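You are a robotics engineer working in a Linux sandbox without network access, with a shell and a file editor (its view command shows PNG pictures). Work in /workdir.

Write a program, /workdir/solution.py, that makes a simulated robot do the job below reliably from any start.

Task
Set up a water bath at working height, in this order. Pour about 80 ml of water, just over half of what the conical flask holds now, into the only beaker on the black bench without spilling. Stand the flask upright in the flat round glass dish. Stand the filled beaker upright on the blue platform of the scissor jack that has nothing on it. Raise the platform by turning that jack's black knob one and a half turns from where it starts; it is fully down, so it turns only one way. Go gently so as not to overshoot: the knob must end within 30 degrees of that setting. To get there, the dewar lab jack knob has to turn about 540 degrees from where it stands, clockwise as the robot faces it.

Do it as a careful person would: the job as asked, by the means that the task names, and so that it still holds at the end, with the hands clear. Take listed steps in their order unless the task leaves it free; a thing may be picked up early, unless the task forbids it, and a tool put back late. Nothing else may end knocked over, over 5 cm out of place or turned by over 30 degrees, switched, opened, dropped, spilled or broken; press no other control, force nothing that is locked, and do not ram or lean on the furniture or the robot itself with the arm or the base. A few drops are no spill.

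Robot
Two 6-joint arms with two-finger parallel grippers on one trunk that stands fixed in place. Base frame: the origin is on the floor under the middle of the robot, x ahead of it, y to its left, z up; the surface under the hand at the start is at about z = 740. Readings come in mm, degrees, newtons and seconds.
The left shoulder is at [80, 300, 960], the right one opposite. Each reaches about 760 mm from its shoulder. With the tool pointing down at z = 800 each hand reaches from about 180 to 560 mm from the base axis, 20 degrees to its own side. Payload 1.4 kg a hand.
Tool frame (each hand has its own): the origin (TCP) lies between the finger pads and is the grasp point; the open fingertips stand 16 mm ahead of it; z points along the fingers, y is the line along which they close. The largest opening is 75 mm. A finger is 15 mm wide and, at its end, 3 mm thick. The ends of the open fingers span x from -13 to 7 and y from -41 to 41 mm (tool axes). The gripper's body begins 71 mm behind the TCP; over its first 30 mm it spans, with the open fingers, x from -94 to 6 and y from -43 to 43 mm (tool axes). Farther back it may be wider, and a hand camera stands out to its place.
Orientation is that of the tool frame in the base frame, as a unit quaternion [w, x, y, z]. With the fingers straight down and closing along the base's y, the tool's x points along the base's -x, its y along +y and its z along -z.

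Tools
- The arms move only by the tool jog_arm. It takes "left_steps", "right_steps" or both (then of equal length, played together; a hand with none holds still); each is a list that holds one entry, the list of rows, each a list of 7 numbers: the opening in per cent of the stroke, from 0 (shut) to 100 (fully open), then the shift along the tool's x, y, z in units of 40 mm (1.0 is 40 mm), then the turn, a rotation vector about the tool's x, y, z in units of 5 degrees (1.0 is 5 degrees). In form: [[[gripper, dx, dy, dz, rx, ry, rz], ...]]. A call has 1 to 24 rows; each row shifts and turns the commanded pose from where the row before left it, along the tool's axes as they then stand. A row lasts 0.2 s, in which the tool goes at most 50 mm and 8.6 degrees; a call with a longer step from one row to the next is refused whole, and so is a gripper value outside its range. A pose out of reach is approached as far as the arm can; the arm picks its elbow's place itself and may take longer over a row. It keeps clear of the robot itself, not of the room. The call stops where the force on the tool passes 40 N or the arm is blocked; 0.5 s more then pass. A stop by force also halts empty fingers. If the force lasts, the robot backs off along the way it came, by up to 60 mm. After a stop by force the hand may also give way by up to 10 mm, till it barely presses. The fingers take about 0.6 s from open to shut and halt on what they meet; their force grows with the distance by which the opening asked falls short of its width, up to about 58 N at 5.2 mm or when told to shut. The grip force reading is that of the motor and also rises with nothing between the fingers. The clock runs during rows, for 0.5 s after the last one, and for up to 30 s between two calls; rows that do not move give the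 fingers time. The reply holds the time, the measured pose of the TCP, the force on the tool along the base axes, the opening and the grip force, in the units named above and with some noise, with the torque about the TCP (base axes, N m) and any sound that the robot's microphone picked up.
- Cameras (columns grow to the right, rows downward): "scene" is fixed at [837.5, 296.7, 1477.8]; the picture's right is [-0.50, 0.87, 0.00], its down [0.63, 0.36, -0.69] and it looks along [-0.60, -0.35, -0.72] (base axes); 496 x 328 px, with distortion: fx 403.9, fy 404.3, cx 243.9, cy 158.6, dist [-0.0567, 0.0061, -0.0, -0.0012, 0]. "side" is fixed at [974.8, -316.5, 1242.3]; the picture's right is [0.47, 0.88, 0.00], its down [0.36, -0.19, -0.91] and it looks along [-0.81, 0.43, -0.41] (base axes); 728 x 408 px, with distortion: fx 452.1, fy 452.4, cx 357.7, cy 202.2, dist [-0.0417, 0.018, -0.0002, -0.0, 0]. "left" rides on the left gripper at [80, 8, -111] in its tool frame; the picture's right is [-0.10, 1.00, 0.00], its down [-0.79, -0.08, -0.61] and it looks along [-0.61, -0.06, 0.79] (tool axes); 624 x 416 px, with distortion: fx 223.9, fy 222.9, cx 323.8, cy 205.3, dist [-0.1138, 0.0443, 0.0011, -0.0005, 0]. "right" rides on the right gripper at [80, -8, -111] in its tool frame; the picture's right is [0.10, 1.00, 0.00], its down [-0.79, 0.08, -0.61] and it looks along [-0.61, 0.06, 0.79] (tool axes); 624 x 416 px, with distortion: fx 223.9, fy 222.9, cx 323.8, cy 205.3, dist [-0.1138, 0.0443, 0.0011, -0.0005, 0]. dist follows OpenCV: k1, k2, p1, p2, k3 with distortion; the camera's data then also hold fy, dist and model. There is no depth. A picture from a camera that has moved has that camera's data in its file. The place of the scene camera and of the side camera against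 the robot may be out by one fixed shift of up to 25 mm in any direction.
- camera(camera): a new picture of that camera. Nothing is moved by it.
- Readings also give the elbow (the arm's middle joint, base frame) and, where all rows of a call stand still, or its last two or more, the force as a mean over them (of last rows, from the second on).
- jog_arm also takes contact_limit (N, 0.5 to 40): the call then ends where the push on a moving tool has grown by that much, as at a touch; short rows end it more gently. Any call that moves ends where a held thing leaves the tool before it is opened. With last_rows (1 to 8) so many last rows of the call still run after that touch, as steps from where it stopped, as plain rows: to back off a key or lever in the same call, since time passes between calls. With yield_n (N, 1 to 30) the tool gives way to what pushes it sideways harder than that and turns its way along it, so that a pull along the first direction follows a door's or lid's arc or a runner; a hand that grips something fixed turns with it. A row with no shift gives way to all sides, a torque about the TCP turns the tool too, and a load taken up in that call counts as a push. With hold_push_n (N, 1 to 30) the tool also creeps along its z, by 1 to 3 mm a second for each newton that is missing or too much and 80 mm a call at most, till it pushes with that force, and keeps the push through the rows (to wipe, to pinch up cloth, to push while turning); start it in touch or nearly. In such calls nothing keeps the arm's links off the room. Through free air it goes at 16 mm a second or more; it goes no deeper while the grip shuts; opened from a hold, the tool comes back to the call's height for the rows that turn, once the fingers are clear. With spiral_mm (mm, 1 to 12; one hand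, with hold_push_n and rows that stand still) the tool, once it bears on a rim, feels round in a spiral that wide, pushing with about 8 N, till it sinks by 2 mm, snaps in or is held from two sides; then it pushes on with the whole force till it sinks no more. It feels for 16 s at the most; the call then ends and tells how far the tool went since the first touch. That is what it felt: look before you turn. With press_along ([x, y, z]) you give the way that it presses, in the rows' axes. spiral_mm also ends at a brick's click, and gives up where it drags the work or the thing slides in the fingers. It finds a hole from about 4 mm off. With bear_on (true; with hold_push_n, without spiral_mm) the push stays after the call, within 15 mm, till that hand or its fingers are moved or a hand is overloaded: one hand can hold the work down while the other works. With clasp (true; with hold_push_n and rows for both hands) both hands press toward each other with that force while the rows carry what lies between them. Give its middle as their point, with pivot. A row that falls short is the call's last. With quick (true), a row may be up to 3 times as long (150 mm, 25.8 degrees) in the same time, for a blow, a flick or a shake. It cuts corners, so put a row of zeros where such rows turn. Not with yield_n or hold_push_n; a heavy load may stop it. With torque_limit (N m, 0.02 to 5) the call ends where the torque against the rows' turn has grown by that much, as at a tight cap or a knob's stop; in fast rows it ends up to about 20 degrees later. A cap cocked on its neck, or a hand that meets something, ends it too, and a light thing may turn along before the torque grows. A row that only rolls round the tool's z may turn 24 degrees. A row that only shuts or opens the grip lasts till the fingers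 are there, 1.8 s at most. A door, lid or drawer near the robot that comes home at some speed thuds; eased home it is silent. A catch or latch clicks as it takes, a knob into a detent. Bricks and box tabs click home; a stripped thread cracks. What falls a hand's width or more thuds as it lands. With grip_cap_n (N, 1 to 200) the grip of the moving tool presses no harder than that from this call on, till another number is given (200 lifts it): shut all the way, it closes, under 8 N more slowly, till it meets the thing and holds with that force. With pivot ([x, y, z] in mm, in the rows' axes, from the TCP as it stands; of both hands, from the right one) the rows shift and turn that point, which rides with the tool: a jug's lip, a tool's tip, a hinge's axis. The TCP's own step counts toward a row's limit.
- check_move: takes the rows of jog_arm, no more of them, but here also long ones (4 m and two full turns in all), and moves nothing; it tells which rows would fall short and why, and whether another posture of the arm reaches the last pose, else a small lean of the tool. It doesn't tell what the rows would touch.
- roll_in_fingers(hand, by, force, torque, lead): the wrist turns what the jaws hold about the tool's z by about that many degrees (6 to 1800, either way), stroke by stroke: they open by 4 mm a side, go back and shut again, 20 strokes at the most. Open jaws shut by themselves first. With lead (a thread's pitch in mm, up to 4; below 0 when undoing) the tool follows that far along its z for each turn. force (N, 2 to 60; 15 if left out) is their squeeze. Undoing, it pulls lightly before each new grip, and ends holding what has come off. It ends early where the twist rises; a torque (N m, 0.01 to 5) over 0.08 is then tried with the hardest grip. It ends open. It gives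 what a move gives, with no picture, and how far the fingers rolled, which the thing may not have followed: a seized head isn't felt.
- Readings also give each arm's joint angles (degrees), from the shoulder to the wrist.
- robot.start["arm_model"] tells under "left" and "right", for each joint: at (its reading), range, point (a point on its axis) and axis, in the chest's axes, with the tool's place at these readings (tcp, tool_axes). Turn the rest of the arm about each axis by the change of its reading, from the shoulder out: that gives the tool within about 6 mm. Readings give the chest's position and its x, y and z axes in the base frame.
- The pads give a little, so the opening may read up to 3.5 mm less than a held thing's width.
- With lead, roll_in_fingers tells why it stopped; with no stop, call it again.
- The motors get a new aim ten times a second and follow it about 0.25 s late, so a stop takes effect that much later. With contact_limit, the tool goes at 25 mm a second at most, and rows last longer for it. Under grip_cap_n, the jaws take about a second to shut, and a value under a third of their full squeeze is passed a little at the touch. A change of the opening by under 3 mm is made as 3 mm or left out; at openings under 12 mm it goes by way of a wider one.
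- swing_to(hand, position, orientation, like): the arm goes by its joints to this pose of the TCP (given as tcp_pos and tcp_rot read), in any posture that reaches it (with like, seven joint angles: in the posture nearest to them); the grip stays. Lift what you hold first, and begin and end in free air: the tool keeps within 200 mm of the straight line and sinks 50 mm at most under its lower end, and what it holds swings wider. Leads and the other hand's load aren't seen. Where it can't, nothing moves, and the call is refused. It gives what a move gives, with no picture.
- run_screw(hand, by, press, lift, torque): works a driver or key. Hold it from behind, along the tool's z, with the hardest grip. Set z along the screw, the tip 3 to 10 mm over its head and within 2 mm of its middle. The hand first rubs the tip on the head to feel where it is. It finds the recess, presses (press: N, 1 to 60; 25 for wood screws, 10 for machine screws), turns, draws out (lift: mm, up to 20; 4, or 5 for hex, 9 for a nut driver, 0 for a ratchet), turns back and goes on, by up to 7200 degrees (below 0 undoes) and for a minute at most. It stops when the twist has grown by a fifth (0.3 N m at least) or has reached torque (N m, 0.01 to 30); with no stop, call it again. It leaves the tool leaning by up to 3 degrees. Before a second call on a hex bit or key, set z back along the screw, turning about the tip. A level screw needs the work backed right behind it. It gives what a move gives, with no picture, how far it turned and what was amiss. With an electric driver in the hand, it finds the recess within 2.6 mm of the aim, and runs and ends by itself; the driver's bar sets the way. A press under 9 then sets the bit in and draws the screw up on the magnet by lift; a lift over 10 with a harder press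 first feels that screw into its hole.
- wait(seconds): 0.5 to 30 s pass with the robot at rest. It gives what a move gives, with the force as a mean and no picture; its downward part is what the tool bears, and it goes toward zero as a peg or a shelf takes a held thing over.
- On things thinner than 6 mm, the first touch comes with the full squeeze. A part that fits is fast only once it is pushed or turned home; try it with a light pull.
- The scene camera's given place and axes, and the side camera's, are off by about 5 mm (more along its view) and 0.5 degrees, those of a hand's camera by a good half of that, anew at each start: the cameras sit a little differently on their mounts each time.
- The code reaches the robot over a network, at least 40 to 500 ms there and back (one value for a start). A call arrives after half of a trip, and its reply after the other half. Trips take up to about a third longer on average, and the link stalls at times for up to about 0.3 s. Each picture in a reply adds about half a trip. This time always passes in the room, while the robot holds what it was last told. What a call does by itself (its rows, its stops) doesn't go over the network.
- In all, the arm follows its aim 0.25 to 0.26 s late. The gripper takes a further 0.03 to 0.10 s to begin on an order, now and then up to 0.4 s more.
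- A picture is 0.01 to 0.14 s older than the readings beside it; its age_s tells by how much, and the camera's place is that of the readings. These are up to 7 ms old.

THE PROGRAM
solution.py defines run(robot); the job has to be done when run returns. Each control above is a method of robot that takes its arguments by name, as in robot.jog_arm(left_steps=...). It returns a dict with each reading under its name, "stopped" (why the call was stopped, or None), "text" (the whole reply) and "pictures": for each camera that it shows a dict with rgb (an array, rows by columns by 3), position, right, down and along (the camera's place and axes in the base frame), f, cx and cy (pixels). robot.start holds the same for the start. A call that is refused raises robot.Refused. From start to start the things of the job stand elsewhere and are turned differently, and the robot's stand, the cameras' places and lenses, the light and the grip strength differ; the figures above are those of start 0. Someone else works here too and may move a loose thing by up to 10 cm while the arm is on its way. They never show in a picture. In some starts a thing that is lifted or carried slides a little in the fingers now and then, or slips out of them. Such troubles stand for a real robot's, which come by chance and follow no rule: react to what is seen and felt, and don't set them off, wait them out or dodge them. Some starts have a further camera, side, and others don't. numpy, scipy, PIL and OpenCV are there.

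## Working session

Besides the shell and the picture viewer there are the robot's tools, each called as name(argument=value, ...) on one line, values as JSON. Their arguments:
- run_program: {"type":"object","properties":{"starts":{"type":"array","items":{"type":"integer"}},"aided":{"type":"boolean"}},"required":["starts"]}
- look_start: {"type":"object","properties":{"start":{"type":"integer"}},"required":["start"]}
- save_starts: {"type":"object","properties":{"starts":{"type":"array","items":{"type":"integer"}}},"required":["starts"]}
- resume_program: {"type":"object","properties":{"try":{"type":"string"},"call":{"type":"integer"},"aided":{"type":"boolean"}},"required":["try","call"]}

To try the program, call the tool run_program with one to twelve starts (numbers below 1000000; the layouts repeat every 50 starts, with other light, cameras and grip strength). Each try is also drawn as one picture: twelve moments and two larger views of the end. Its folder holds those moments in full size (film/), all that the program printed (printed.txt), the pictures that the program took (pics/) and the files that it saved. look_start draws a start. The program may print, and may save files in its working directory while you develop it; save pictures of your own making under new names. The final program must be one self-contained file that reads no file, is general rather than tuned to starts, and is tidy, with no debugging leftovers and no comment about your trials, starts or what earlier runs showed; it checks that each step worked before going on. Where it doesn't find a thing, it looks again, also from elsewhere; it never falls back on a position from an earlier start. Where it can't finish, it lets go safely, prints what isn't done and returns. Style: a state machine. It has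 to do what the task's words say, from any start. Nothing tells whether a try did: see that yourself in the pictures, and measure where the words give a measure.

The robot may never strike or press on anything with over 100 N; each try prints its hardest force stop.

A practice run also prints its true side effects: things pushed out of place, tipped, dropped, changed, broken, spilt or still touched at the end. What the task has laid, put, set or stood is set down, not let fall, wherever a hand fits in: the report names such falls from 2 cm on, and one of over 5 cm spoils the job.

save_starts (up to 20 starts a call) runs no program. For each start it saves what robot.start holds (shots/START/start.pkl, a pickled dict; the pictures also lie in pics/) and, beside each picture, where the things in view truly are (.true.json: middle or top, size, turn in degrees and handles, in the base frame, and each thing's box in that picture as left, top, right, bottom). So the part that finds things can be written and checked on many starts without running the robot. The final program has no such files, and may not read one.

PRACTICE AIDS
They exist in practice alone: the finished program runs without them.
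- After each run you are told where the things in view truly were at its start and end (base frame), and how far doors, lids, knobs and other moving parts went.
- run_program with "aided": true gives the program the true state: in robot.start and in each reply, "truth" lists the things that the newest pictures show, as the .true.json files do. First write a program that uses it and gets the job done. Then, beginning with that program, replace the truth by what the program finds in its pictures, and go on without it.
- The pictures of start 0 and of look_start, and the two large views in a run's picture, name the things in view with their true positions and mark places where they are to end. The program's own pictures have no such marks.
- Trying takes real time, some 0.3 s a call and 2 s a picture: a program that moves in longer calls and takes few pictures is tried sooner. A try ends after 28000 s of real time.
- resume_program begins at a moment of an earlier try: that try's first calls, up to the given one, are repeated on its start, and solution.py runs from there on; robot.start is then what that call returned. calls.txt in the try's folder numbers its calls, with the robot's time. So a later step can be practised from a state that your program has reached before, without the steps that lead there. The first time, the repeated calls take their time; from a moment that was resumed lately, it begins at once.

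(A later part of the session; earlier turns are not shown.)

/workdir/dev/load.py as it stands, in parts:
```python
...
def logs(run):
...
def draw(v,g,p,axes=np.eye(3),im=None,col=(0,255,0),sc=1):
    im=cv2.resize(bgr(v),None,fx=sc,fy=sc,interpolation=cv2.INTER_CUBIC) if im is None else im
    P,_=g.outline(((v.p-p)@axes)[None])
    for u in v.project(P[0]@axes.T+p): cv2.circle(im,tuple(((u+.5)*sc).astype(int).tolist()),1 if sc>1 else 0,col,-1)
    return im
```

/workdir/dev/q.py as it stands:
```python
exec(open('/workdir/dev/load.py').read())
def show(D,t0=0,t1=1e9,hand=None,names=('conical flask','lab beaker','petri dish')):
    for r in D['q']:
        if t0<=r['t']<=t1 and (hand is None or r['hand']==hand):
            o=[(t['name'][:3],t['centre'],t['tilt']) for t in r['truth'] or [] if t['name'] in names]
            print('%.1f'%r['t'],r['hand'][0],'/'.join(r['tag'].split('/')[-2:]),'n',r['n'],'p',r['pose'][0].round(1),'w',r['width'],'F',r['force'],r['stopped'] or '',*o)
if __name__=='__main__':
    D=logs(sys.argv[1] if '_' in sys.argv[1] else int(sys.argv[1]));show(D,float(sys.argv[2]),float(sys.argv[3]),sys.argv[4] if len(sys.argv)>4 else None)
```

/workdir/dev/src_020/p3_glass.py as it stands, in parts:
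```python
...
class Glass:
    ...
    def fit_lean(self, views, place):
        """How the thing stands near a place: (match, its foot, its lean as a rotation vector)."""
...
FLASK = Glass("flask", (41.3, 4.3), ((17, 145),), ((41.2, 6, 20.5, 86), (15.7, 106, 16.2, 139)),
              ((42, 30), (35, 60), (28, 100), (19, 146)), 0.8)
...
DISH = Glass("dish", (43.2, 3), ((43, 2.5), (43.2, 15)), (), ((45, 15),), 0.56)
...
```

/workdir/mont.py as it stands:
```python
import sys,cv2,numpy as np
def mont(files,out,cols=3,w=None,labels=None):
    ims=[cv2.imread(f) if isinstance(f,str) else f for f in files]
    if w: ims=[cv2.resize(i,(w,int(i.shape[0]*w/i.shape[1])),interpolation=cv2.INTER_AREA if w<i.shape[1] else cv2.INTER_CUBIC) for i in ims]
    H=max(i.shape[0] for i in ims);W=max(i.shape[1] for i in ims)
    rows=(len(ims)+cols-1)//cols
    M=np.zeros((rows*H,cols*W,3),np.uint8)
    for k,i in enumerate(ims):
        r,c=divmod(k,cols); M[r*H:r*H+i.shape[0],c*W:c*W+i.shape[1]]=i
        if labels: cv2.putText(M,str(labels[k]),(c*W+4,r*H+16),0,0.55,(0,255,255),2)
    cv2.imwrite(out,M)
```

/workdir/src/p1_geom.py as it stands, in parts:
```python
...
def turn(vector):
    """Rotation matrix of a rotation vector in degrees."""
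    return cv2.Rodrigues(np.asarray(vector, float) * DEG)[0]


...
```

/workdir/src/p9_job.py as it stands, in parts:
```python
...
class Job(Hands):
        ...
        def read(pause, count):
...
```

run_program(starts=[4,6,27], aided=true)

```text
start 4: the program ran to its end; ended at 561 s after 355 calls; force stops 0; side effects: none; picture: runs/022_start4/film.png
truly, at the start (base frame, mm): conical flask middle [532.0, -190.0, 812.0], turned 105.0 degrees; lab beaker middle [320.0, 89.0, 787.0], turned -143.0 degrees; petri dish middle [292.0, -269.0, 747.0], turned -118.0 degrees; dewar lab jack top top [480.0, 0.0, 796.0], turned -90.0 degrees; dewar lab jack knob middle [383.0, 0.0, 768.0], turned to -0.0 degrees (shut 0.0, open 5040.0); lid middle [540.0, 360.0, 829.0], turned -90.0 degrees; silica sand jar middle [540.0, 360.0, 786.0], turned -90.0 degrees; lid middle [540.0, 440.0, 829.0], turned -90.0 degrees; soapy water tray middle [528.0, -400.0, 761.0], turned -90.0 degrees; silica gel jar middle [540.0, 440.0, 786.0], turned -90.0 degrees; wiping cloth middle [357.0, 478.0, 741.0], its own corners [[234.0, 604.0, 741.0], [230.0, 365.0, 741.0], [471.0, 358.0, 741.0], [476.0, 597.0, 741.0]], 100% lying open; front organiser lid middle [647.0, 277.0, 896.0], turned to -0.0 degrees (shut 0.0, open 100.0); second organiser lid middle [704.0, 277.0, 896.0], turned to -0.0 degrees (shut 0.0, open 100.0); ultrasonic cleaner start key middle [704.0, -293.0, 815.0], slid to -0.0 (shut 0.0, open 2.0); dewar lab jack thrust collar middle [390.0, 0.0, 768.0], slid to -0.0 (shut -2.0, open 70.0); dewar lab jack upper inner arm middle [448.0, 0.0, 779.0], turned to -0.0 degrees (shut -2.0, open 62.0)
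truly, at the end (base frame, mm): conical flask middle [295.0, -271.0, 824.0], turned 84.0 degrees; lab beaker middle [480.0, 1.0, 857.0], turned -100.0 degrees; petri dish middle [295.0, -270.0, 747.0], turned -118.0 degrees; dewar lab jack top top [481.0, 0.0, 809.0], turned -90.0 degrees; dewar lab jack knob middle [385.0, 0.0, 775.0], turned to 539.1 degrees (shut 0.0, open 5040.0); lid middle [540.0, 360.0, 829.0], turned -90.0 degrees; lid middle [540.0, 440.0, 829.0], turned -90.0 degrees; front organiser lid middle [647.0, 277.0, 896.0], turned to -0.0 degrees (shut 0.0, open 100.0); silica sand jar middle [540.0, 360.0, 786.0], turned -90.0 degrees; silica gel jar middle [540.0, 440.0, 786.0], turned -90.0 degrees; slit foam collar middle [715.0, -386.0, 907.0]; soapy water tray middle [528.0, -400.0, 761.0], turned -90.0 degrees; second organiser lid middle [704.0, 277.0, 896.0], turned to -0.0 degrees (shut 0.0, open 100.0); foam pad middle [712.0, -384.0, 882.0]; ultrasonic cleaner lid middle [712.0, -396.0, 867.0], turned to -0.0 degrees (shut 0.0, open 100.0); wiping cloth middle [357.0, 478.0, 741.0], its own corners [[234.0, 604.0, 741.0], [230.0, 365.0, 741.0], [471.0, 358.0, 741.0], [476.0, 597.0, 741.0]], 100% lying open
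truly, parts that move: dewar lab jack knob turns from 0 (shut) to 5040 (open) degrees: -0 at the start, -0 to 539.1 on the way, 539.1 at the end; front organiser lid turns from 0 (shut) to 100 (open) degrees: -0 at the start, -0 to -0 on the way, -0 at the end; second organiser lid turns from 0 (shut) to 100 (open) degrees: -0 at the start, -0 to -0 on the way, -0 at the end; ultrasonic cleaner start key slides from 0 (shut) to 2 (open) mm: -0 at the start, -0 to -0 on the way, -0 at the end; dewar lab jack thrust collar slides from -2 (shut) to 70 (open) mm: -0 at the start, -0 to 6.8 on the way, 6.8 at the end; dewar lab jack upper inner arm turns from -2 (shut) to 62 (open) degrees: -0 at the start, -0 to 4.8 on the way, 4.8 at the end; dewar lab jack platform slides from 0 (shut) to 126 (open) mm: -0 at the start, -0 to 13.5 on the way, 13.5 at the end; dewar lab jack lower inner arm turns from -2 (shut) to 62 (open) degrees: -0 at the start, -0 to 2.4 on the way, 2.4 at the end
Trouble: the right arm was stopped: stopped in row 5 (right hand): the held thing left the tool; the commanded pose is now the measured one

start 6: the program ran to its end; ended at 607 s after 357 calls; force stops 0; side effects: none; picture: runs/022_start6/film.png
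truly, at the start (base frame, mm): conical flask middle [565.0, -274.0, 812.0], turned 3.0 degrees; lab beaker middle [395.0, 240.0, 787.0], turned 136.0 degrees; petri dish middle [347.0, -179.0, 747.0], turned 107.0 degrees; dewar lab jack top top [530.0, 0.0, 796.0], turned -90.0 degrees; dewar lab jack knob middle [433.0, 0.0, 768.0], turned to -0.0 degrees (shut 0.0, open 5040.0); lid middle [590.0, 360.0, 829.0], turned -90.0 degrees; wiping cloth middle [407.0, 478.0, 741.0], its own corners [[284.0, 604.0, 741.0], [280.0, 365.0, 741.0], [521.0, 358.0, 741.0], [526.0, 597.0, 741.0]], 100% lying open; silica sand jar middle [590.0, 360.0, 786.0], turned -90.0 degrees; lid middle [590.0, 440.0, 829.0], turned -90.0 degrees; soapy water tray middle [578.0, -400.0, 761.0], turned -90.0 degrees; silica gel jar middle [590.0, 440.0, 786.0], turned -90.0 degrees; front organiser lid middle [697.0, 277.0, 896.0], turned to -0.0 degrees (shut 0.0, open 100.0); lab thermometer middle [310.0, -550.0, 745.0], turned -90.0 degrees; dewar lab jack thrust collar middle [440.0, 0.0, 768.0], slid to -0.0 (shut -2.0, open 70.0); marker pen middle [380.0, -600.0, 749.0], turned -90.0 degrees; dewar lab jack upper inner arm middle [498.0, 0.0, 779.0], turned to -0.0 degrees (shut -2.0, open 62.0)
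truly, at the end (base frame, mm): conical flask middle [348.0, -178.0, 824.0], turned 22.0 degrees; lab beaker middle [528.0, 0.0, 857.0], turned 155.0 degrees; petri dish middle [349.0, -178.0, 747.0], turned 107.0 degrees; dewar lab jack top top [529.0, 0.0, 809.0], turned -90.0 degrees; dewar lab jack knob middle [433.0, 0.0, 775.0], turned to 539.8 degrees (shut 0.0, open 5040.0); lid middle [590.0, 360.0, 829.0], turned -90.0 degrees; lid middle [590.0, 440.0, 829.0], turned -90.0 degrees; front organiser lid middle [697.0, 277.0, 896.0], turned to -0.0 degrees (shut 0.0, open 100.0); silica sand jar middle [590.0, 360.0, 786.0], turned -90.0 degrees; silica gel jar middle [590.0, 440.0, 786.0], turned -90.0 degrees; wiping cloth middle [407.0, 478.0, 741.0], its own corners [[284.0, 604.0, 741.0], [280.0, 365.0, 741.0], [521.0, 358.0, 741.0], [526.0, 597.0, 741.0]], 100% lying open; soapy water tray middle [578.0, -400.0, 761.0], turned -90.0 degrees; slit foam collar middle [765.0, -386.0, 907.0]; second organiser lid middle [754.0, 277.0, 896.0], turned to -0.0 degrees (shut 0.0, open 100.0); foam pad middle [762.0, -384.0, 882.0]; ultrasonic cleaner lid middle [762.0, -396.0, 867.0], turned to -0.0 degrees (shut 0.0, open 100.0)
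truly, parts that move: dewar lab jack knob turns from 0 (shut) to 5040 (open) degrees: -0 at the start, -0 to 539.8 on the way, 539.8 at the end; front organiser lid turns from 0 (shut) to 100 (open) degrees: -0 at the start, -0 to -0 on the way, -0 at the end; dewar lab jack thrust collar slides from -2 (shut) to 70 (open) mm: -0 at the start, -0 to 6.8 on the way, 6.8 at the end; dewar lab jack upper inner arm turns from -2 (shut) to 62 (open) degrees: -0 at the start, -0 to 4.8 on the way, 4.8 at the end; second organiser lid turns from 0 (shut) to 100 (open) degrees: -0 at the start, -0 to -0 on the way, -0 at the end; dewar lab jack platform slides from 0 (shut) to 126 (open) mm: -0 at the start, -0 to 13.5 on the way, 13.5 at the end; dewar lab jack lower inner arm turns from -2 (shut) to 62 (open) degrees: -0 at the start, -0 to 2.4 on the way, 2.4 at the end; dewar lab jack upper outer arm turns from -2 (shut) to 62 (open) degrees: -0 at the start, -0 to 4.8 on the way, 4.8 at the end

start 27: the program ran to its end; ended at 962 s after 668 calls; force stops 0; side effects: none; picture: runs/022_start27/film.png
truly, at the start (base frame, mm): conical flask middle [442.0, -248.0, 812.0], turned -51.0 degrees; lab beaker middle [621.0, 216.0, 787.0], turned -76.0 degrees; petri dish middle [225.0, -190.0, 747.0], turned 148.0 degrees; dewar lab jack top top [587.0, -92.0, 796.0], turned -135.0 degrees; dewar lab jack knob middle [518.0, -23.0, 768.0], turned to -0.0 degrees (shut 0.0, open 5040.0); soapy water tray middle [338.0, -409.0, 761.0], turned -135.0 degrees; ultrasonic cleaner start key middle [538.0, -457.0, 815.0], slid to -0.0 (shut 0.0, open 2.0); foam pad middle [480.0, -528.0, 882.0]; slit foam collar middle [480.0, -532.0, 907.0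]; ultrasonic cleaner lid middle [471.0, -536.0, 867.0], turned to -0.0 degrees (shut 0.0, open 100.0); ultrasonic cleaner middle [479.0, -541.0, 802.0], turned -136.0 degrees; spare lead plug middle [584.0, -453.0, 748.0], turned -135.0 degrees; dewar lab jack platform middle [587.0, -92.0, 793.0], slid to -0.0 (shut 0.0, open 126.0); dewar lab jack upper outer arm middle [609.0, -114.0, 779.0], turned to -0.0 degrees (shut -2.0, open 62.0); dewar lab jack upper inner arm middle [565.0, -70.0, 779.0], turned to -0.0 degrees (shut -2.0, open 62.0); dewar lab jack lower outer arm middle [618.0, -123.0, 764.0], turned to -0.0 degrees (shut -2.0, open 62.0)
truly, at the end (base frame, mm): conical flask middle [236.0, -169.0, 823.0], turned 52.0 degrees; lab beaker middle [543.0, 48.0, 787.0], turned -48.0 degrees; petri dish middle [239.0, -179.0, 747.0], turned 148.0 degrees; dewar lab jack top top [587.0, -92.0, 796.0], turned -135.0 degrees; dewar lab jack knob middle [518.0, -23.0, 768.0], turned to -0.0 degrees (shut 0.0, open 5040.0); slit foam collar middle [480.0, -532.0, 907.0]; foam pad middle [480.0, -528.0, 882.0]; ultrasonic cleaner lid middle [471.0, -536.0, 867.0], turned to -0.0 degrees (shut 0.0, open 100.0); ultrasonic cleaner start key middle [538.0, -457.0, 815.0], slid to -0.0 (shut 0.0, open 2.0); soapy water tray middle [338.0, -409.0, 761.0], turned -135.0 degrees; ultrasonic cleaner middle [479.0, -541.0, 802.0], turned -136.0 degrees; spare lead plug middle [584.0, -453.0, 748.0], turned -135.0 degrees; lower rod holder bolt middle [627.0, -699.0, 1075.0], turned to 0.0 degrees (shut 0.0, open 360.0); lower rod holder middle [601.0, -725.0, 1078.0], slid to 0.0 (shut 0.0, open 170.0); method sheet middle [664.0, -375.0, 740.0], its own corners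 [[639.0, -219.0, 740.0], [509.0, -346.0, 740.0], [688.0, -530.0, 740.0], [818.0, -404.0, 740.0]], 100% lying open; dewar lab jack platform middle [587.0, -92.0, 793.0], slid to -0.0 (shut 0.0, open 126.0)
truly, parts that move: dewar lab jack knob turns from 0 (shut) to 5040 (open) degrees: -0 at the start, -0 to -0 on the way, -0 at the end; ultrasonic cleaner start key slides from 0 (shut) to 2 (open) mm: -0 at the start, -0 to -0 on the way, -0 at the end; ultrasonic cleaner lid turns from 0 (shut) to 100 (open) degrees: -0 at the start, -0 to -0 on the way, -0 at the end; dewar lab jack platform slides from 0 (shut) to 126 (open) mm: -0 at the start, -0 to -0 on the way, -0 at the end; dewar lab jack upper outer arm turns from -2 (shut) to 62 (open) degrees: -0 at the start, -0 to -0 on the way, -0 at the end; dewar lab jack upper inner arm turns from -2 (shut) to 62 (open) degrees: -0 at the start, -0 to -0 on the way, -0 at the end; dewar lab jack lower outer arm turns from -2 (shut) to 62 (open) degrees: -0 at the start, -0 to -0 on the way, -0 at the end; dewar lab jack lower inner arm turns from -2 (shut) to 62 (open) degrees: -0 at the start, -0 to -0 on the way, -0 at the end
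Trouble: the flask does not go into the dish
Trouble: the flask leans in the dish
Trouble: the flask does not stay in place
Trouble: the flask does not stay in place
Trouble: the flask does not stay in place
Trouble: the flask does not stay in place
Trouble: the flask does not stay in place
Trouble: the flask does not stay in place
Trouble: the flask does not stay in place
Trouble: the flask does not stay in place
Not done: standing the flask in the dish
Not done: standing the beaker on the jack
Not done: turning the knob
```

```bash
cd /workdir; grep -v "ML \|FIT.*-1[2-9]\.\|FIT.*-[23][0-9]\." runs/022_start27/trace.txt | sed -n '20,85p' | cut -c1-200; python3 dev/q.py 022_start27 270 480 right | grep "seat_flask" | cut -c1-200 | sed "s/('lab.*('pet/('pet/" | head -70
```

```text
  131 take ['right', 'flask', 15] -> None [(35.8, np.float64(14.5))]
  142 FIT flask foot shift [ 6.1 -1.   1.6] ddip 3.0 m 0.43 true tilt 48
  142 check_grip ['right'] ->  [(35.4, np.float64(14.5))]
  144 spot ['beaker'] -> [522.15  88.53 740.  ] 
  242 fill [] -> True 
249 pour [] -> put_flask_back 
    258 FIT flask foot shift [-0.   0.  -1.5] ddip 0.0 m 0.34 true tilt 1
    258 FIT flask foot shift [  6.8   1.  -11.9] ddip 3.0 m 0.10 true tilt 1
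    265 lower ['right'] -> True 
    271 let_go ['right'] -> None [('conical', [449.0, -251.0, 812.0], 0), ('lab bea', [543.0, 48.0, 787.0], 0), ('petri d', [225.0, -190.0, 747.0], 0)]
  271 stand ['right'] -> None 
271 put_flask_back [] -> next_step 
    278 spot ['dish'] -> [ 224.32 -184.85  740.  ] 
  278 locate ['dish', 'right'] -> [ 224.32 -184.85  740.  ] 
      282 spot ['flask'] -> [ 450.44 -247.85  740.  ] 
      284 spot ['flask'] -> [ 450.19 -247.6   740.  ] 
    300 FIT flask foot shift [-3.9 -1.   4.6] ddip -2.0 m 0.88 true tilt 1
    300 FIT flask foot shift [-1.  -2.5  0. ] ddip -0.5 m 1.08 true tilt 1
    300 check_grip ['right'] ->  [(34.2, np.float64(54.3))]
  300 take ['right', 'flask', 55] -> None [(34.2, np.float64(54.3))]
    306 FIT flask foot shift [-0.   1.   4.5] ddip 0.0 m 0.76 true tilt 2
    306 FIT flask foot shift [-2.  3.  0.] ddip -1.0 m 0.97 true tilt 2
    306 check_grip ['right'] ->  [(33.2, np.float64(53.3))]
    306 spot ['dish'] -> [ 221.57 -185.1   740.  ] 
  306 aim_at_dish ['right'] -> [ 220.77 -183.26  740.  ] 
  322 seat_flask ['right'] -> False 
  322 aim_at_dish ['right'] -> [ 221.57 -185.1   740.  ] 
  330 seat_flask ['right'] -> False 
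  330 aim_at_dish ['right'] -> [ 221.57 -185.1   740.  ] 
  342 seat_flask ['right'] -> False 
342 stand_flask !! Trouble('the flask does not go into the dish')
  343 free_hand ['left'] -> None 
      350 FIT flask foot shift [-3.8  0.   7.6] ddip -2.0 m 0.97 true tilt 4
      350 FIT flask foot shift [ 2.   0.5 -0. ] ddip 1.0 m 0.78 true tilt 4
      357 lower ['right'] -> True 
      363 let_go ['right'] -> None [('conical', [437.0, -252.0, 812.0], 0), ('lab bea', [543.0, 48.0, 787.0], 0), ('petri d', [225.0, -189.0, 747.0], 0)]
    363 stand ['right'] -> None 
  363 free_hand ['right'] -> None 
  387 survey [] -> None {'dish': [226.5, -187.3, 740.0], 'beaker': [544.2, 52.4, 740.0], 'flask': [438.3, -249.8, 740.0]}
387 recover [] -> next_step 
    393 spot ['dish'] -> [ 224.03 -186.25  740.  ] 
  393 locate ['dish', 'right'] -> [ 224.03 -186.25  740.  ] 
      397 spot ['flask'] -> [ 437.78 -250.    740.  ] 
    413 FIT flask foot shift [-3.9  0.   3.1] ddip -2.0 m 0.98 true tilt 0
    413 FIT flask foot shift [-2.  -0.5  0. ] ddip -1.0 m 1.13 true tilt 0
    413 check_grip ['right'] ->  [(34.2, np.float64(53.9))]
  413 take ['right', 'flask', 55] -> None [(34.2, np.float64(53.9))]
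    419 FIT flask foot shift [0. 1. 0.] ddip 0.0 m 0.92 true tilt 1
    419 FIT flask foot shift [0.  2.5 0. ] ddip 0.0 m 1.09 true tilt 1
    419 check_grip ['right'] ->  [(34.2, np.float64(53.9))]
    419 spot ['dish'] -> [ 220.53 -184.25  740.  ] 
  419 aim_at_dish ['right'] -> [ 219.73 -182.42  740.  ] 
  524 seat_flask ['right'] -> False 
    530 check_grip ['right'] ->  [(34.2, np.float64(46.4))]
    530 spot ['dish'] -> [ 234.28 -178.5   740.  ] 
    536 FIT flask foot shift [3.9 0.  3. ] ddip 2.0 m 0.70 true tilt 0
    536 FIT flask foot shift [ 0. -3.  0.] ddip 0.0 m 0.78 true tilt 0
    536 check_grip ['right'] ->  [(34.2, np.float64(46.4))]
    536 spot ['dish'] -> [ 236.53 -180.25  740.  ] 
  536 aim_at_dish ['right'] -> [ 234.87 -179.13  740.  ] 
    578 let_go ['right'] -> None [('conical', [236.0, -169.0, 823.0], 14), ('lab bea', [543.0, 48.0, 787.0], 0), ('petri d', [239.0, -179.0, 747.0], 0)]
  578 seat_flask ['right'] -> True 
578 stand_flask [] -> check_flask 
586 LEAN m 0.84 [ 241.84 -182.75  750.  ] [-16.  -4.   0.] true 14
586 check_flask !! Trouble('the flask leans in the dish')
  588 free_hand ['left'] -> None 
311.4 r seat_flask/carry n 22 p [ 220.3 -183.8  886.1] w 33.2 F [ 1.3 -1.5 -4.4]  ('con', [216.0, -185.0, 844.0], 3) ('pet', [225.0, -190.0, 747.0], 0)
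313.2 r stand_flask/seat_flask n 6 p [ 227.5 -186.   874.6] w 32.8 F [-1.7  0.9  0.8]  ('con', [221.0, -186.0, 836.0], 4) ('pet', [225.0, -190.0, 747.0], 0)
314.2 r stand_flask/seat_flask n 2 p [ 229.2 -185.2  877.2] w 32.8 F [-0.6 -2.4 -4.8]  ('con', [223.0, -185.0, 839.0], 4) ('pet', [225.0, -190.0, 747.0], 0)
315.1 r stand_flask/seat_flask n 2 p [ 229.6 -187.1  873.7] w 32.8 F [-1.8 -0.2 -4. ]  ('con', [222.0, -188.0, 835.0], 4) ('pet', [225.0, -190.0, 747.0], 0)
316.1 r stand_flask/seat_flask n 2 p [ 230.4 -184.9  878.5] w 32.8 F [-0.4 -0.7 -3.2]  ('con', [224.0, -185.0, 840.0], 4) ('pet', [225.0, -190.0, 747.0], 0)
318.5 r stand_flask/seat_flask n 9 p [ 230.4 -186.3  863.7] w 32.8 F [-1.  -0.7  2. ]  ('con', [224.0, -187.0, 825.0], 4) ('pet', [225.0, -189.0, 747.0], 0)
319.4 r stand_flask/seat_flask n 2 p [ 230.3 -186.3  863.6] w 32.8 F [-0.87 -0.76  1.67]  ('con', [224.0, -187.0, 825.0], 4) ('pet', [225.0, -189.0, 747.0], 0)
321.6 r stand_flask/seat_flask n 8 p [ 231.  -186.1  888.1] w 32.8 F [ 0.7  0.2 -4.4]  ('con', [224.0, -187.0, 850.0], 5) ('pet', [225.0, -189.0, 747.0], 0)
323.1 r seat_flask/carry n 4 p [ 223.9 -184.7  888.7] w 32.8 F [ 1.4  0.2 -1.4]  ('con', [217.0, -185.0, 850.0], 4) ('pet', [225.0, -189.0, 747.0], 0)
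324.9 r stand_flask/seat_flask n 6 p [ 230.6 -187.8  875.9] w 32.8 F [-0.8  5.3  0.1]  ('con', [224.0, -188.0, 837.0], 4) ('pet', [225.0, -189.0, 747.0], 0)
327.3 r stand_flask/seat_flask n 9 p [ 230.5 -188.2  863.3] w 32.8 F [-2.5  0.2  2. ]  ('con', [224.0, -188.0, 825.0], 4) ('pet', [225.0, -189.0, 747.0], 0)
328.3 r stand_flask/seat_flask n 2 p [ 230.5 -188.3  863.3] w 32.8 F [-1.88  0.64  1.42]  ('con', [224.0, -188.0, 825.0], 4) ('pet', [225.0, -189.0, 747.0], 0)
330.4 r stand_flask/seat_flask n 8 p [ 231.2 -187.3  888.2] w 32.8 F [ 1.1  1.4 -2.9]  ('con', [224.0, -188.0, 850.0], 4) ('pet', [225.0, -189.0, 747.0], 0)
331.9 r seat_flask/carry n 4 p [ 223.4 -183.8  888.3] w 32.8 F [ 0.9  0.2 -4.2]  ('con', [217.0, -185.0, 850.0], 4) ('pet', [225.0, -189.0, 747.0], 0)
333.7 r stand_flask/seat_flask n 6 p [ 231.  -187.3  876.6] w 32.8 F [-1.1  0.9  0.3]  ('con', [224.0, -187.0, 838.0], 4) ('pet', [225.0, -189.0, 747.0], 0)
334.6 r stand_flask/seat_flask n 2 p [ 230.3 -188.3  874.9] w 32.8 F [-0.3  0.8 -1. ]  ('con', [223.0, -188.0, 837.0], 4) ('pet', [225.0, -189.0, 747.0], 0)
335.6 r stand_flask/seat_flask n 2 p [ 230.4 -185.8  878.4] w 32.8 F [ 2.2  0.5 -1.5]  ('con', [225.0, -186.0, 840.0], 5) ('pet', [225.0, -189.0, 747.0], 0)
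336.6 r stand_flask/seat_flask n 2 p [ 229.4 -189.8  873.6] w 32.8 F [-1.  -0.3 -3.4]  ('con', [222.0, -190.0, 835.0], 3) ('pet', [225.0, -189.0, 747.0], 0)
338.9 r stand_flask/seat_flask n 9 p [ 230.6 -188.5  862.2] w 32.8 F [-1.1  0.6  3. ]  ('con', [224.0, -189.0, 824.0], 4) ('pet', [225.0, -189.0, 747.0], 0)
339.9 r stand_flask/seat_flask n 2 p [ 230.7 -188.5  862.2] w 32.8 F [-0.78  0.64  2.98]  ('con', [224.0, -189.0, 824.0], 4) ('pet', [225.0, -189.0, 747.0], 0)
342.1 r stand_flask/seat_flask n 8 p [ 230.6 -189.3  886.1] w 32.8 F [ 0.2  0.4 -4.6]  ('con', [223.0, -189.0, 847.0], 4) ('pet', [225.0, -189.0, 747.0], 0)
424.4 r seat_flask/carry n 21 p [ 220.5 -183.1  886.3] w 34.2 F [ 1.6 -2.4 -5.2]  ('con', [220.0, -184.0, 840.0], 1) ('pet', [225.0, -189.0, 747.0], 0)
426.2 r stand_flask/seat_flask n 6 p [ 227.2 -186.4  874. ] w 34.2 F [-0.9  0.9 -0.1]  ('con', [227.0, -187.0, 828.0], 1) ('pet', [225.0, -189.0, 747.0], 0)
427.1 r stand_flask/seat_flask n 2 p [ 228.6 -186.2  877.1] w 34.2 F [-0.6  1.2 -3.7]  ('con', [228.0, -187.0, 831.0], 2) ('pet', [225.0, -189.0, 747.0], 0)
428.1 r stand_flask/seat_flask n 2 p [ 228.3 -186.7  873.5] w 34.2 F [-2.9 -1.3 -3. ]  ('con', [227.0, -187.0, 828.0], 1) ('pet', [225.0, -189.0, 747.0], 0)
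429.1 r stand_flask/seat_flask n 2 p [ 229.1 -186.6  876.9] w 34.2 F [ 1.7  4.7 -1.1]  ('con', [229.0, -187.0, 831.0], 1) ('pet', [225.0, -189.0, 747.0], 0)
431.5 r stand_flask/seat_flask n 9 p [ 229.6 -186.7  870.6] w 34.2 F [-5.4 -1.1 13.9]  ('con', [229.0, -188.0, 826.0], 2) ('pet', [226.0, -189.0, 747.0], 1)
432.4 r stand_flask/seat_flask n 2 p [ 229.9 -186.5  870.6] w 34.2 F [-4.31 -1.29 13.14]  ('con', [230.0, -188.0, 825.0], 2) ('pet', [227.0, -189.0, 747.0], 1)
434.4 r stand_flask/seat_flask n 7 p [ 219.5 -184.4  876. ] w 34.2 F [ 1.  -1.2 -4.9]  ('con', [219.0, -186.0, 830.0], 1) ('pet', [227.0, -187.0, 747.0], 0)
435.4 r stand_flask/seat_flask n 2 p [ 219.  -185.4  873.5] w 34.2 F [-0.1 -2.2 -3.9]  ('con', [218.0, -187.0, 828.0], 1) ('pet', [227.0, -187.0, 747.0], 0)
436.4 r stand_flask/seat_flask n 2 p [ 219.2 -183.3  876.9] w 34.2 F [ 1.8 -1.9 -3. ]  ('con', [219.0, -184.0, 831.0], 2) ('pet', [227.0, -187.0, 747.0], 0)
437.3 r stand_flask/seat_flask n 2 p [ 218.9 -184.7  873.3] w 34.2 F [-1.   0.  -2.4]  ('con', [218.0, -186.0, 828.0], 1) ('pet', [227.0, -187.0, 747.0], 0)
439.7 r stand_flask/seat_flask n 9 p [ 224.6 -184.   870.6] w 34.2 F [-1.3 -1.7 10.6]  ('con', [222.0, -185.0, 826.0], 1) ('pet', [227.0, -186.0, 747.0], 0)
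440.7 r stand_flask/seat_flask n 2 p [ 224.8 -183.8  870.6] w 34.2 F [-1.41 -1.84 10.86]  ('con', [222.0, -185.0, 826.0], 1) ('pet', [228.0, -186.0, 747.0], 0)
442.7 r stand_flask/seat_flask n 7 p [ 221.7 -180.4  876.1] w 34.2 F [ 0.7 -0.1 -4.4]  ('con', [218.0, -181.0, 831.0], 2) ('pet', [228.0, -186.0, 747.0], 0)
443.6 r stand_flask/seat_flask n 2 p [ 221.1 -180.3  876.5] w 34.2 F [ 1.6  1.  -1.5]  ('con', [218.0, -181.0, 831.0], 2) ('pet', [228.0, -186.0, 747.0], 0)
444.6 r stand_flask/seat_flask n 2 p [ 219.  -181.2  872.2] w 34.2 F [-1.  -2.5 -3.8]  ('con', [215.0, -182.0, 827.0], 3) ('pet', [228.0, -186.0, 747.0], 0)
445.6 r stand_flask/seat_flask n 2 p [ 220.2 -179.3  877.3] w 34.2 F [ 1.4  2.3 -0.8]  ('con', [217.0, -180.0, 832.0], 2) ('pet', [228.0, -186.0, 747.0], 0)
447.9 r stand_flask/seat_flask n 9 p [ 221.1 -178.8  871. ] w 34.2 F [-2.3 -2.4 11.9]  ('con', [218.0, -179.0, 826.0], 2) ('pet', [228.0, -185.0, 747.0], 0)
448.9 r stand_flask/seat_flask n 2 p [ 221.6 -178.4  871. ] w 34.2 F [-2.34 -2.   11.81]  ('con', [219.0, -179.0, 826.0], 2) ('pet', [228.0, -185.0, 747.0], 0)
450.9 r stand_flask/seat_flask n 7 p [ 219.8 -185.6  879. ] w 34.2 F [-0.8  2.9 -3.4]  ('con', [216.0, -185.0, 834.0], 2) ('pet', [229.0, -185.0, 747.0], 0)
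451.9 r stand_flask/seat_flask n 2 p [ 216.4 -189.7  872.1] w 34.2 F [-1.   0.4  1.1]  ('con', [212.0, -190.0, 827.0], 3) ('pet', [229.0, -185.0, 747.0], 0)
452.8 r stand_flask/seat_flask n 2 p [ 218.1 -187.5  876.3] w 34.2 F [ 0.1  0.3 -3. ]  ('con', [214.0, -187.0, 831.0], 3) ('pet', [229.0, -185.0, 747.0], 0)
453.8 r stand_flask/seat_flask n 2 p [ 217.4 -188.9  873.1] w 34.2 F [-0.9 -1.6 -3.2]  ('con', [213.0, -189.0, 828.0], 3) ('pet', [229.0, -185.0, 747.0], 0)
456.2 r stand_flask/seat_flask n 9 p [ 221.8 -188.2  870.7] w 34.2 F [-4.6  0.3 13.3]  ('con', [217.0, -189.0, 826.0], 3) ('pet', [229.0, -185.0, 747.0], 1)
457.1 r stand_flask/seat_flask n 2 p [ 222.6 -188.3  870.3] w 34.2 F [-2.93  0.22 13.49]  ('con', [219.0, -189.0, 826.0], 3) ('pet', [229.0, -185.0, 747.0], 1)
459.1 r stand_flask/seat_flask n 7 p [ 215.6 -185.4  875. ] w 34.2 F [ 0.2 -0.8 -3.8]  ('con', [212.0, -186.0, 830.0], 3) ('pet', [230.0, -185.0, 747.0], 0)
460.1 r stand_flask/seat_flask n 2 p [ 212.1 -182.8  872.7] w 34.2 F [-0.5 -2.  -3.1]  ('con', [207.0, -184.0, 827.0], 4) ('pet', [230.0, -185.0, 747.0], 0)
461.1 r stand_flask/seat_flask n 2 p [ 214.4 -182.1  878. ] w 34.2 F [ 1.   2.9 -1.3]  ('con', [210.0, -182.0, 833.0], 3) ('pet', [230.0, -185.0, 747.0], 0)
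462.0 r stand_flask/seat_flask n 2 p [ 212.6 -184.3  872.2] w 34.2 F [ 0.5 -1.3 -0.8]  ('con', [208.0, -185.0, 827.0], 4) ('pet', [230.0, -185.0, 747.0], 0)
464.4 r stand_flask/seat_flask n 9 p [ 215.6 -183.2  870.9] w 34.2 F [-2.5 -1.2 13.7]  ('con', [211.0, -184.0, 826.0], 4) ('pet', [230.0, -185.0, 747.0], 0)
465.4 r stand_flask/seat_flask n 2 p [ 216.  -183.2  870.9] w 34.2 F [-2.29 -1.42 13.86]  ('con', [211.0, -184.0, 826.0], 3) ('pet', [231.0, -185.0, 747.0], 0)
467.4 r stand_flask/seat_flask n 7 p [ 222.1 -186.7  874.1] w 34.2 F [-1.7 -1.6 -4.4]  ('con', [216.0, -187.0, 829.0], 4) ('pet', [231.0, -185.0, 747.0], 0)
468.3 r stand_flask/seat_flask n 2 p [ 225.  -184.6  876.4] w 34.2 F [-1.2  0.3 -3.4]  ('con', [219.0, -184.0, 831.0], 4) ('pet', [231.0, -185.0, 747.0], 0)
469.3 r stand_flask/seat_flask n 2 p [ 223.5 -186.2  872.6] w 34.2 F [ 0.2  0.2 -0.2]  ('con', [218.0, -187.0, 828.0], 5) ('pet', [231.0, -185.0, 747.0], 0)
470.3 r stand_flask/seat_flask n 2 p [ 224.5 -185.5  876.4] w 34.2 F [ 1.2  0.2 -2.7]  ('con', [219.0, -185.0, 831.0], 4) ('pet', [231.0, -185.0, 747.0], 0)
472.7 r stand_flask/seat_flask n 9 p [ 226.4 -184.4  870.3] w 34.2 F [-2.3 -1.  12. ]  ('con', [221.0, -185.0, 826.0], 4) ('pet', [231.0, -185.0, 747.0], 0)
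473.6 r stand_flask/seat_flask n 2 p [ 226.9 -184.4  870.3] w 34.2 F [-1.83 -0.46 11.68]  ('con', [222.0, -185.0, 826.0], 4) ('pet', [232.0, -185.0, 747.0], 0)
475.6 r stand_flask/seat_flask n 7 p [ 215.7 -177.6  876.7] w 34.2 F [ 0.9 -1.  -3.9]  ('con', [210.0, -178.0, 832.0], 4) ('pet', [232.0, -185.0, 747.0], 0)
476.6 r stand_flask/seat_flask n 2 p [ 214.9 -178.9  873.1] w 34.2 F [-1.7 -1.3 -2.7]  ('con', [208.0, -179.0, 828.0], 5) ('pet', [232.0, -185.0, 747.0], 0)
477.6 r stand_flask/seat_flask n 2 p [ 215.1 -177.1  877.3] w 34.2 F [ 2.  -1.7 -2.2]  ('con', [209.0, -177.0, 832.0], 5) ('pet', [232.0, -185.0, 747.0], 0)
478.5 r stand_flask/seat_flask n 2 p [ 214.8 -179.3  873.1] w 34.2 F [-2.1 -0.3  0. ]  ('con', [208.0, -179.0, 828.0], 5) ('pet', [232.0, -185.0, 747.0], 0)
```

```bash
cd /workdir && grep -v "ML \|FIT" runs/022_start27/trace.txt | sed -n '/^586 check_flask/,+32p' | cut -c1-160; cat > /tmp/t.py <<'EOF'
exec(open('/workdir/dev/load.py').read())
D=logs('022_start27')
L=[l for l in D['views'] if 580<l['t']<625]
print([(round(l['t']),l['tag'].split('/')[-1]) for l in L])
lean=np.array([-16.,-4,0]);ims=[]
for l in L[:4]:
    v=l['v'];m,p,le=FLASK.fit_lean([v],np.array([238,-180,750.]));print(m,p,le)
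    ims.append(draw(v,FLASK,np.array([241.84,-182.75,748.5]),turn(lean)))
L=[l for l in D['views'] if 410<l['t']<421 or 390<l['t']<394]
for l in L[-3::2]:
    ims.append(draw(l['v'],DISH,np.array([225.5,-188,740.])))
cv2.imwrite('v/s.png',np.vstack([np.hstack(ims[i:i+2]) for i in (0,2,4)]))
EOF
python3 /tmp/t.py
```

```text
586 check_flask !! Trouble('the flask leans in the dish')
  588 free_hand ['left'] -> None 
  589 free_hand ['right'] -> None 
592 recover [] -> next_step 
      598 spot ['flask'] -> None 
        601 spot ['flask'] -> [ 243.59 -183.5   748.5 ] 
      601 locate ['flask', 'right'] -> [ 243.59 -183.5   748.5 ] 
      604 spot ['flask'] -> None 
        608 spot ['flask'] -> [ 243.09 -183.5   748.5 ] 
      608 locate ['flask', 'right'] -> [ 243.09 -183.5   748.5 ] 
      611 spot ['flask'] -> None 
        614 spot ['flask'] -> [ 243.34 -183.75  748.5 ] 
      614 locate ['flask', 'right'] -> [ 243.34 -183.75  748.5 ] 
      618 spot ['flask'] -> None 
        621 spot ['flask'] -> [ 243.34 -183.25  748.5 ] 
      621 locate ['flask', 'right'] -> [ 243.34 -183.25  748.5 ] 
      624 spot ['flask'] -> None 
        627 spot ['flask'] -> [ 242.84 -184.25  748.5 ] 
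      627 locate ['flask', 'right'] -> [ 242.84 -184.25  748.5 ] 
    627 close_in !! Trouble('the flask does not stay in place')
  627 take !! Trouble('the flask does not stay in place')
627 stand_flask !! Trouble('the flask does not stay in place')
  629 free_hand ['left'] -> None 
  630 free_hand ['right'] -> None 
632 recover [] -> next_step 
      638 spot ['flask'] -> None 
        641 spot ['flask'] -> [ 242.84 -183.5   748.5 ] 
      641 locate ['flask', 'right'] -> [ 242.84 -183.5   748.5 ] 
      644 spot ['flask'] -> None 
        648 spot ['flask'] -> [ 242.84 -184.    748.5 ] 
      648 locate ['flask', 'right'] -> [ 242.84 -184.    748.5 ] 
      651 spot ['flask'] -> None 
        654 spot ['flask'] -> [ 243.09 -183.5   748.5 ] 
[(581, 'check_flask'), (586, 'check_flask'), (598, 'close_in'), (601, 'locate'), (604, 'close_in'), (608, 'locate'), (611, 'close_in'), (614, 'locate'), (618, 'close_in'), (621, 'locate'), (624, 'close_in')]
1.0395674262768748 [ 242. -182.  750.] [-17.  -4.   0.]
1.025844242807577 [ 248. -186.  750.] [-15.  -4.   0.]
0.5343342080954043 [ 250. -180.  750.] [-12.  -5.   0.]
1.1486385695325 [ 243. -183.  750.] [-15.  -3.   0.]
```

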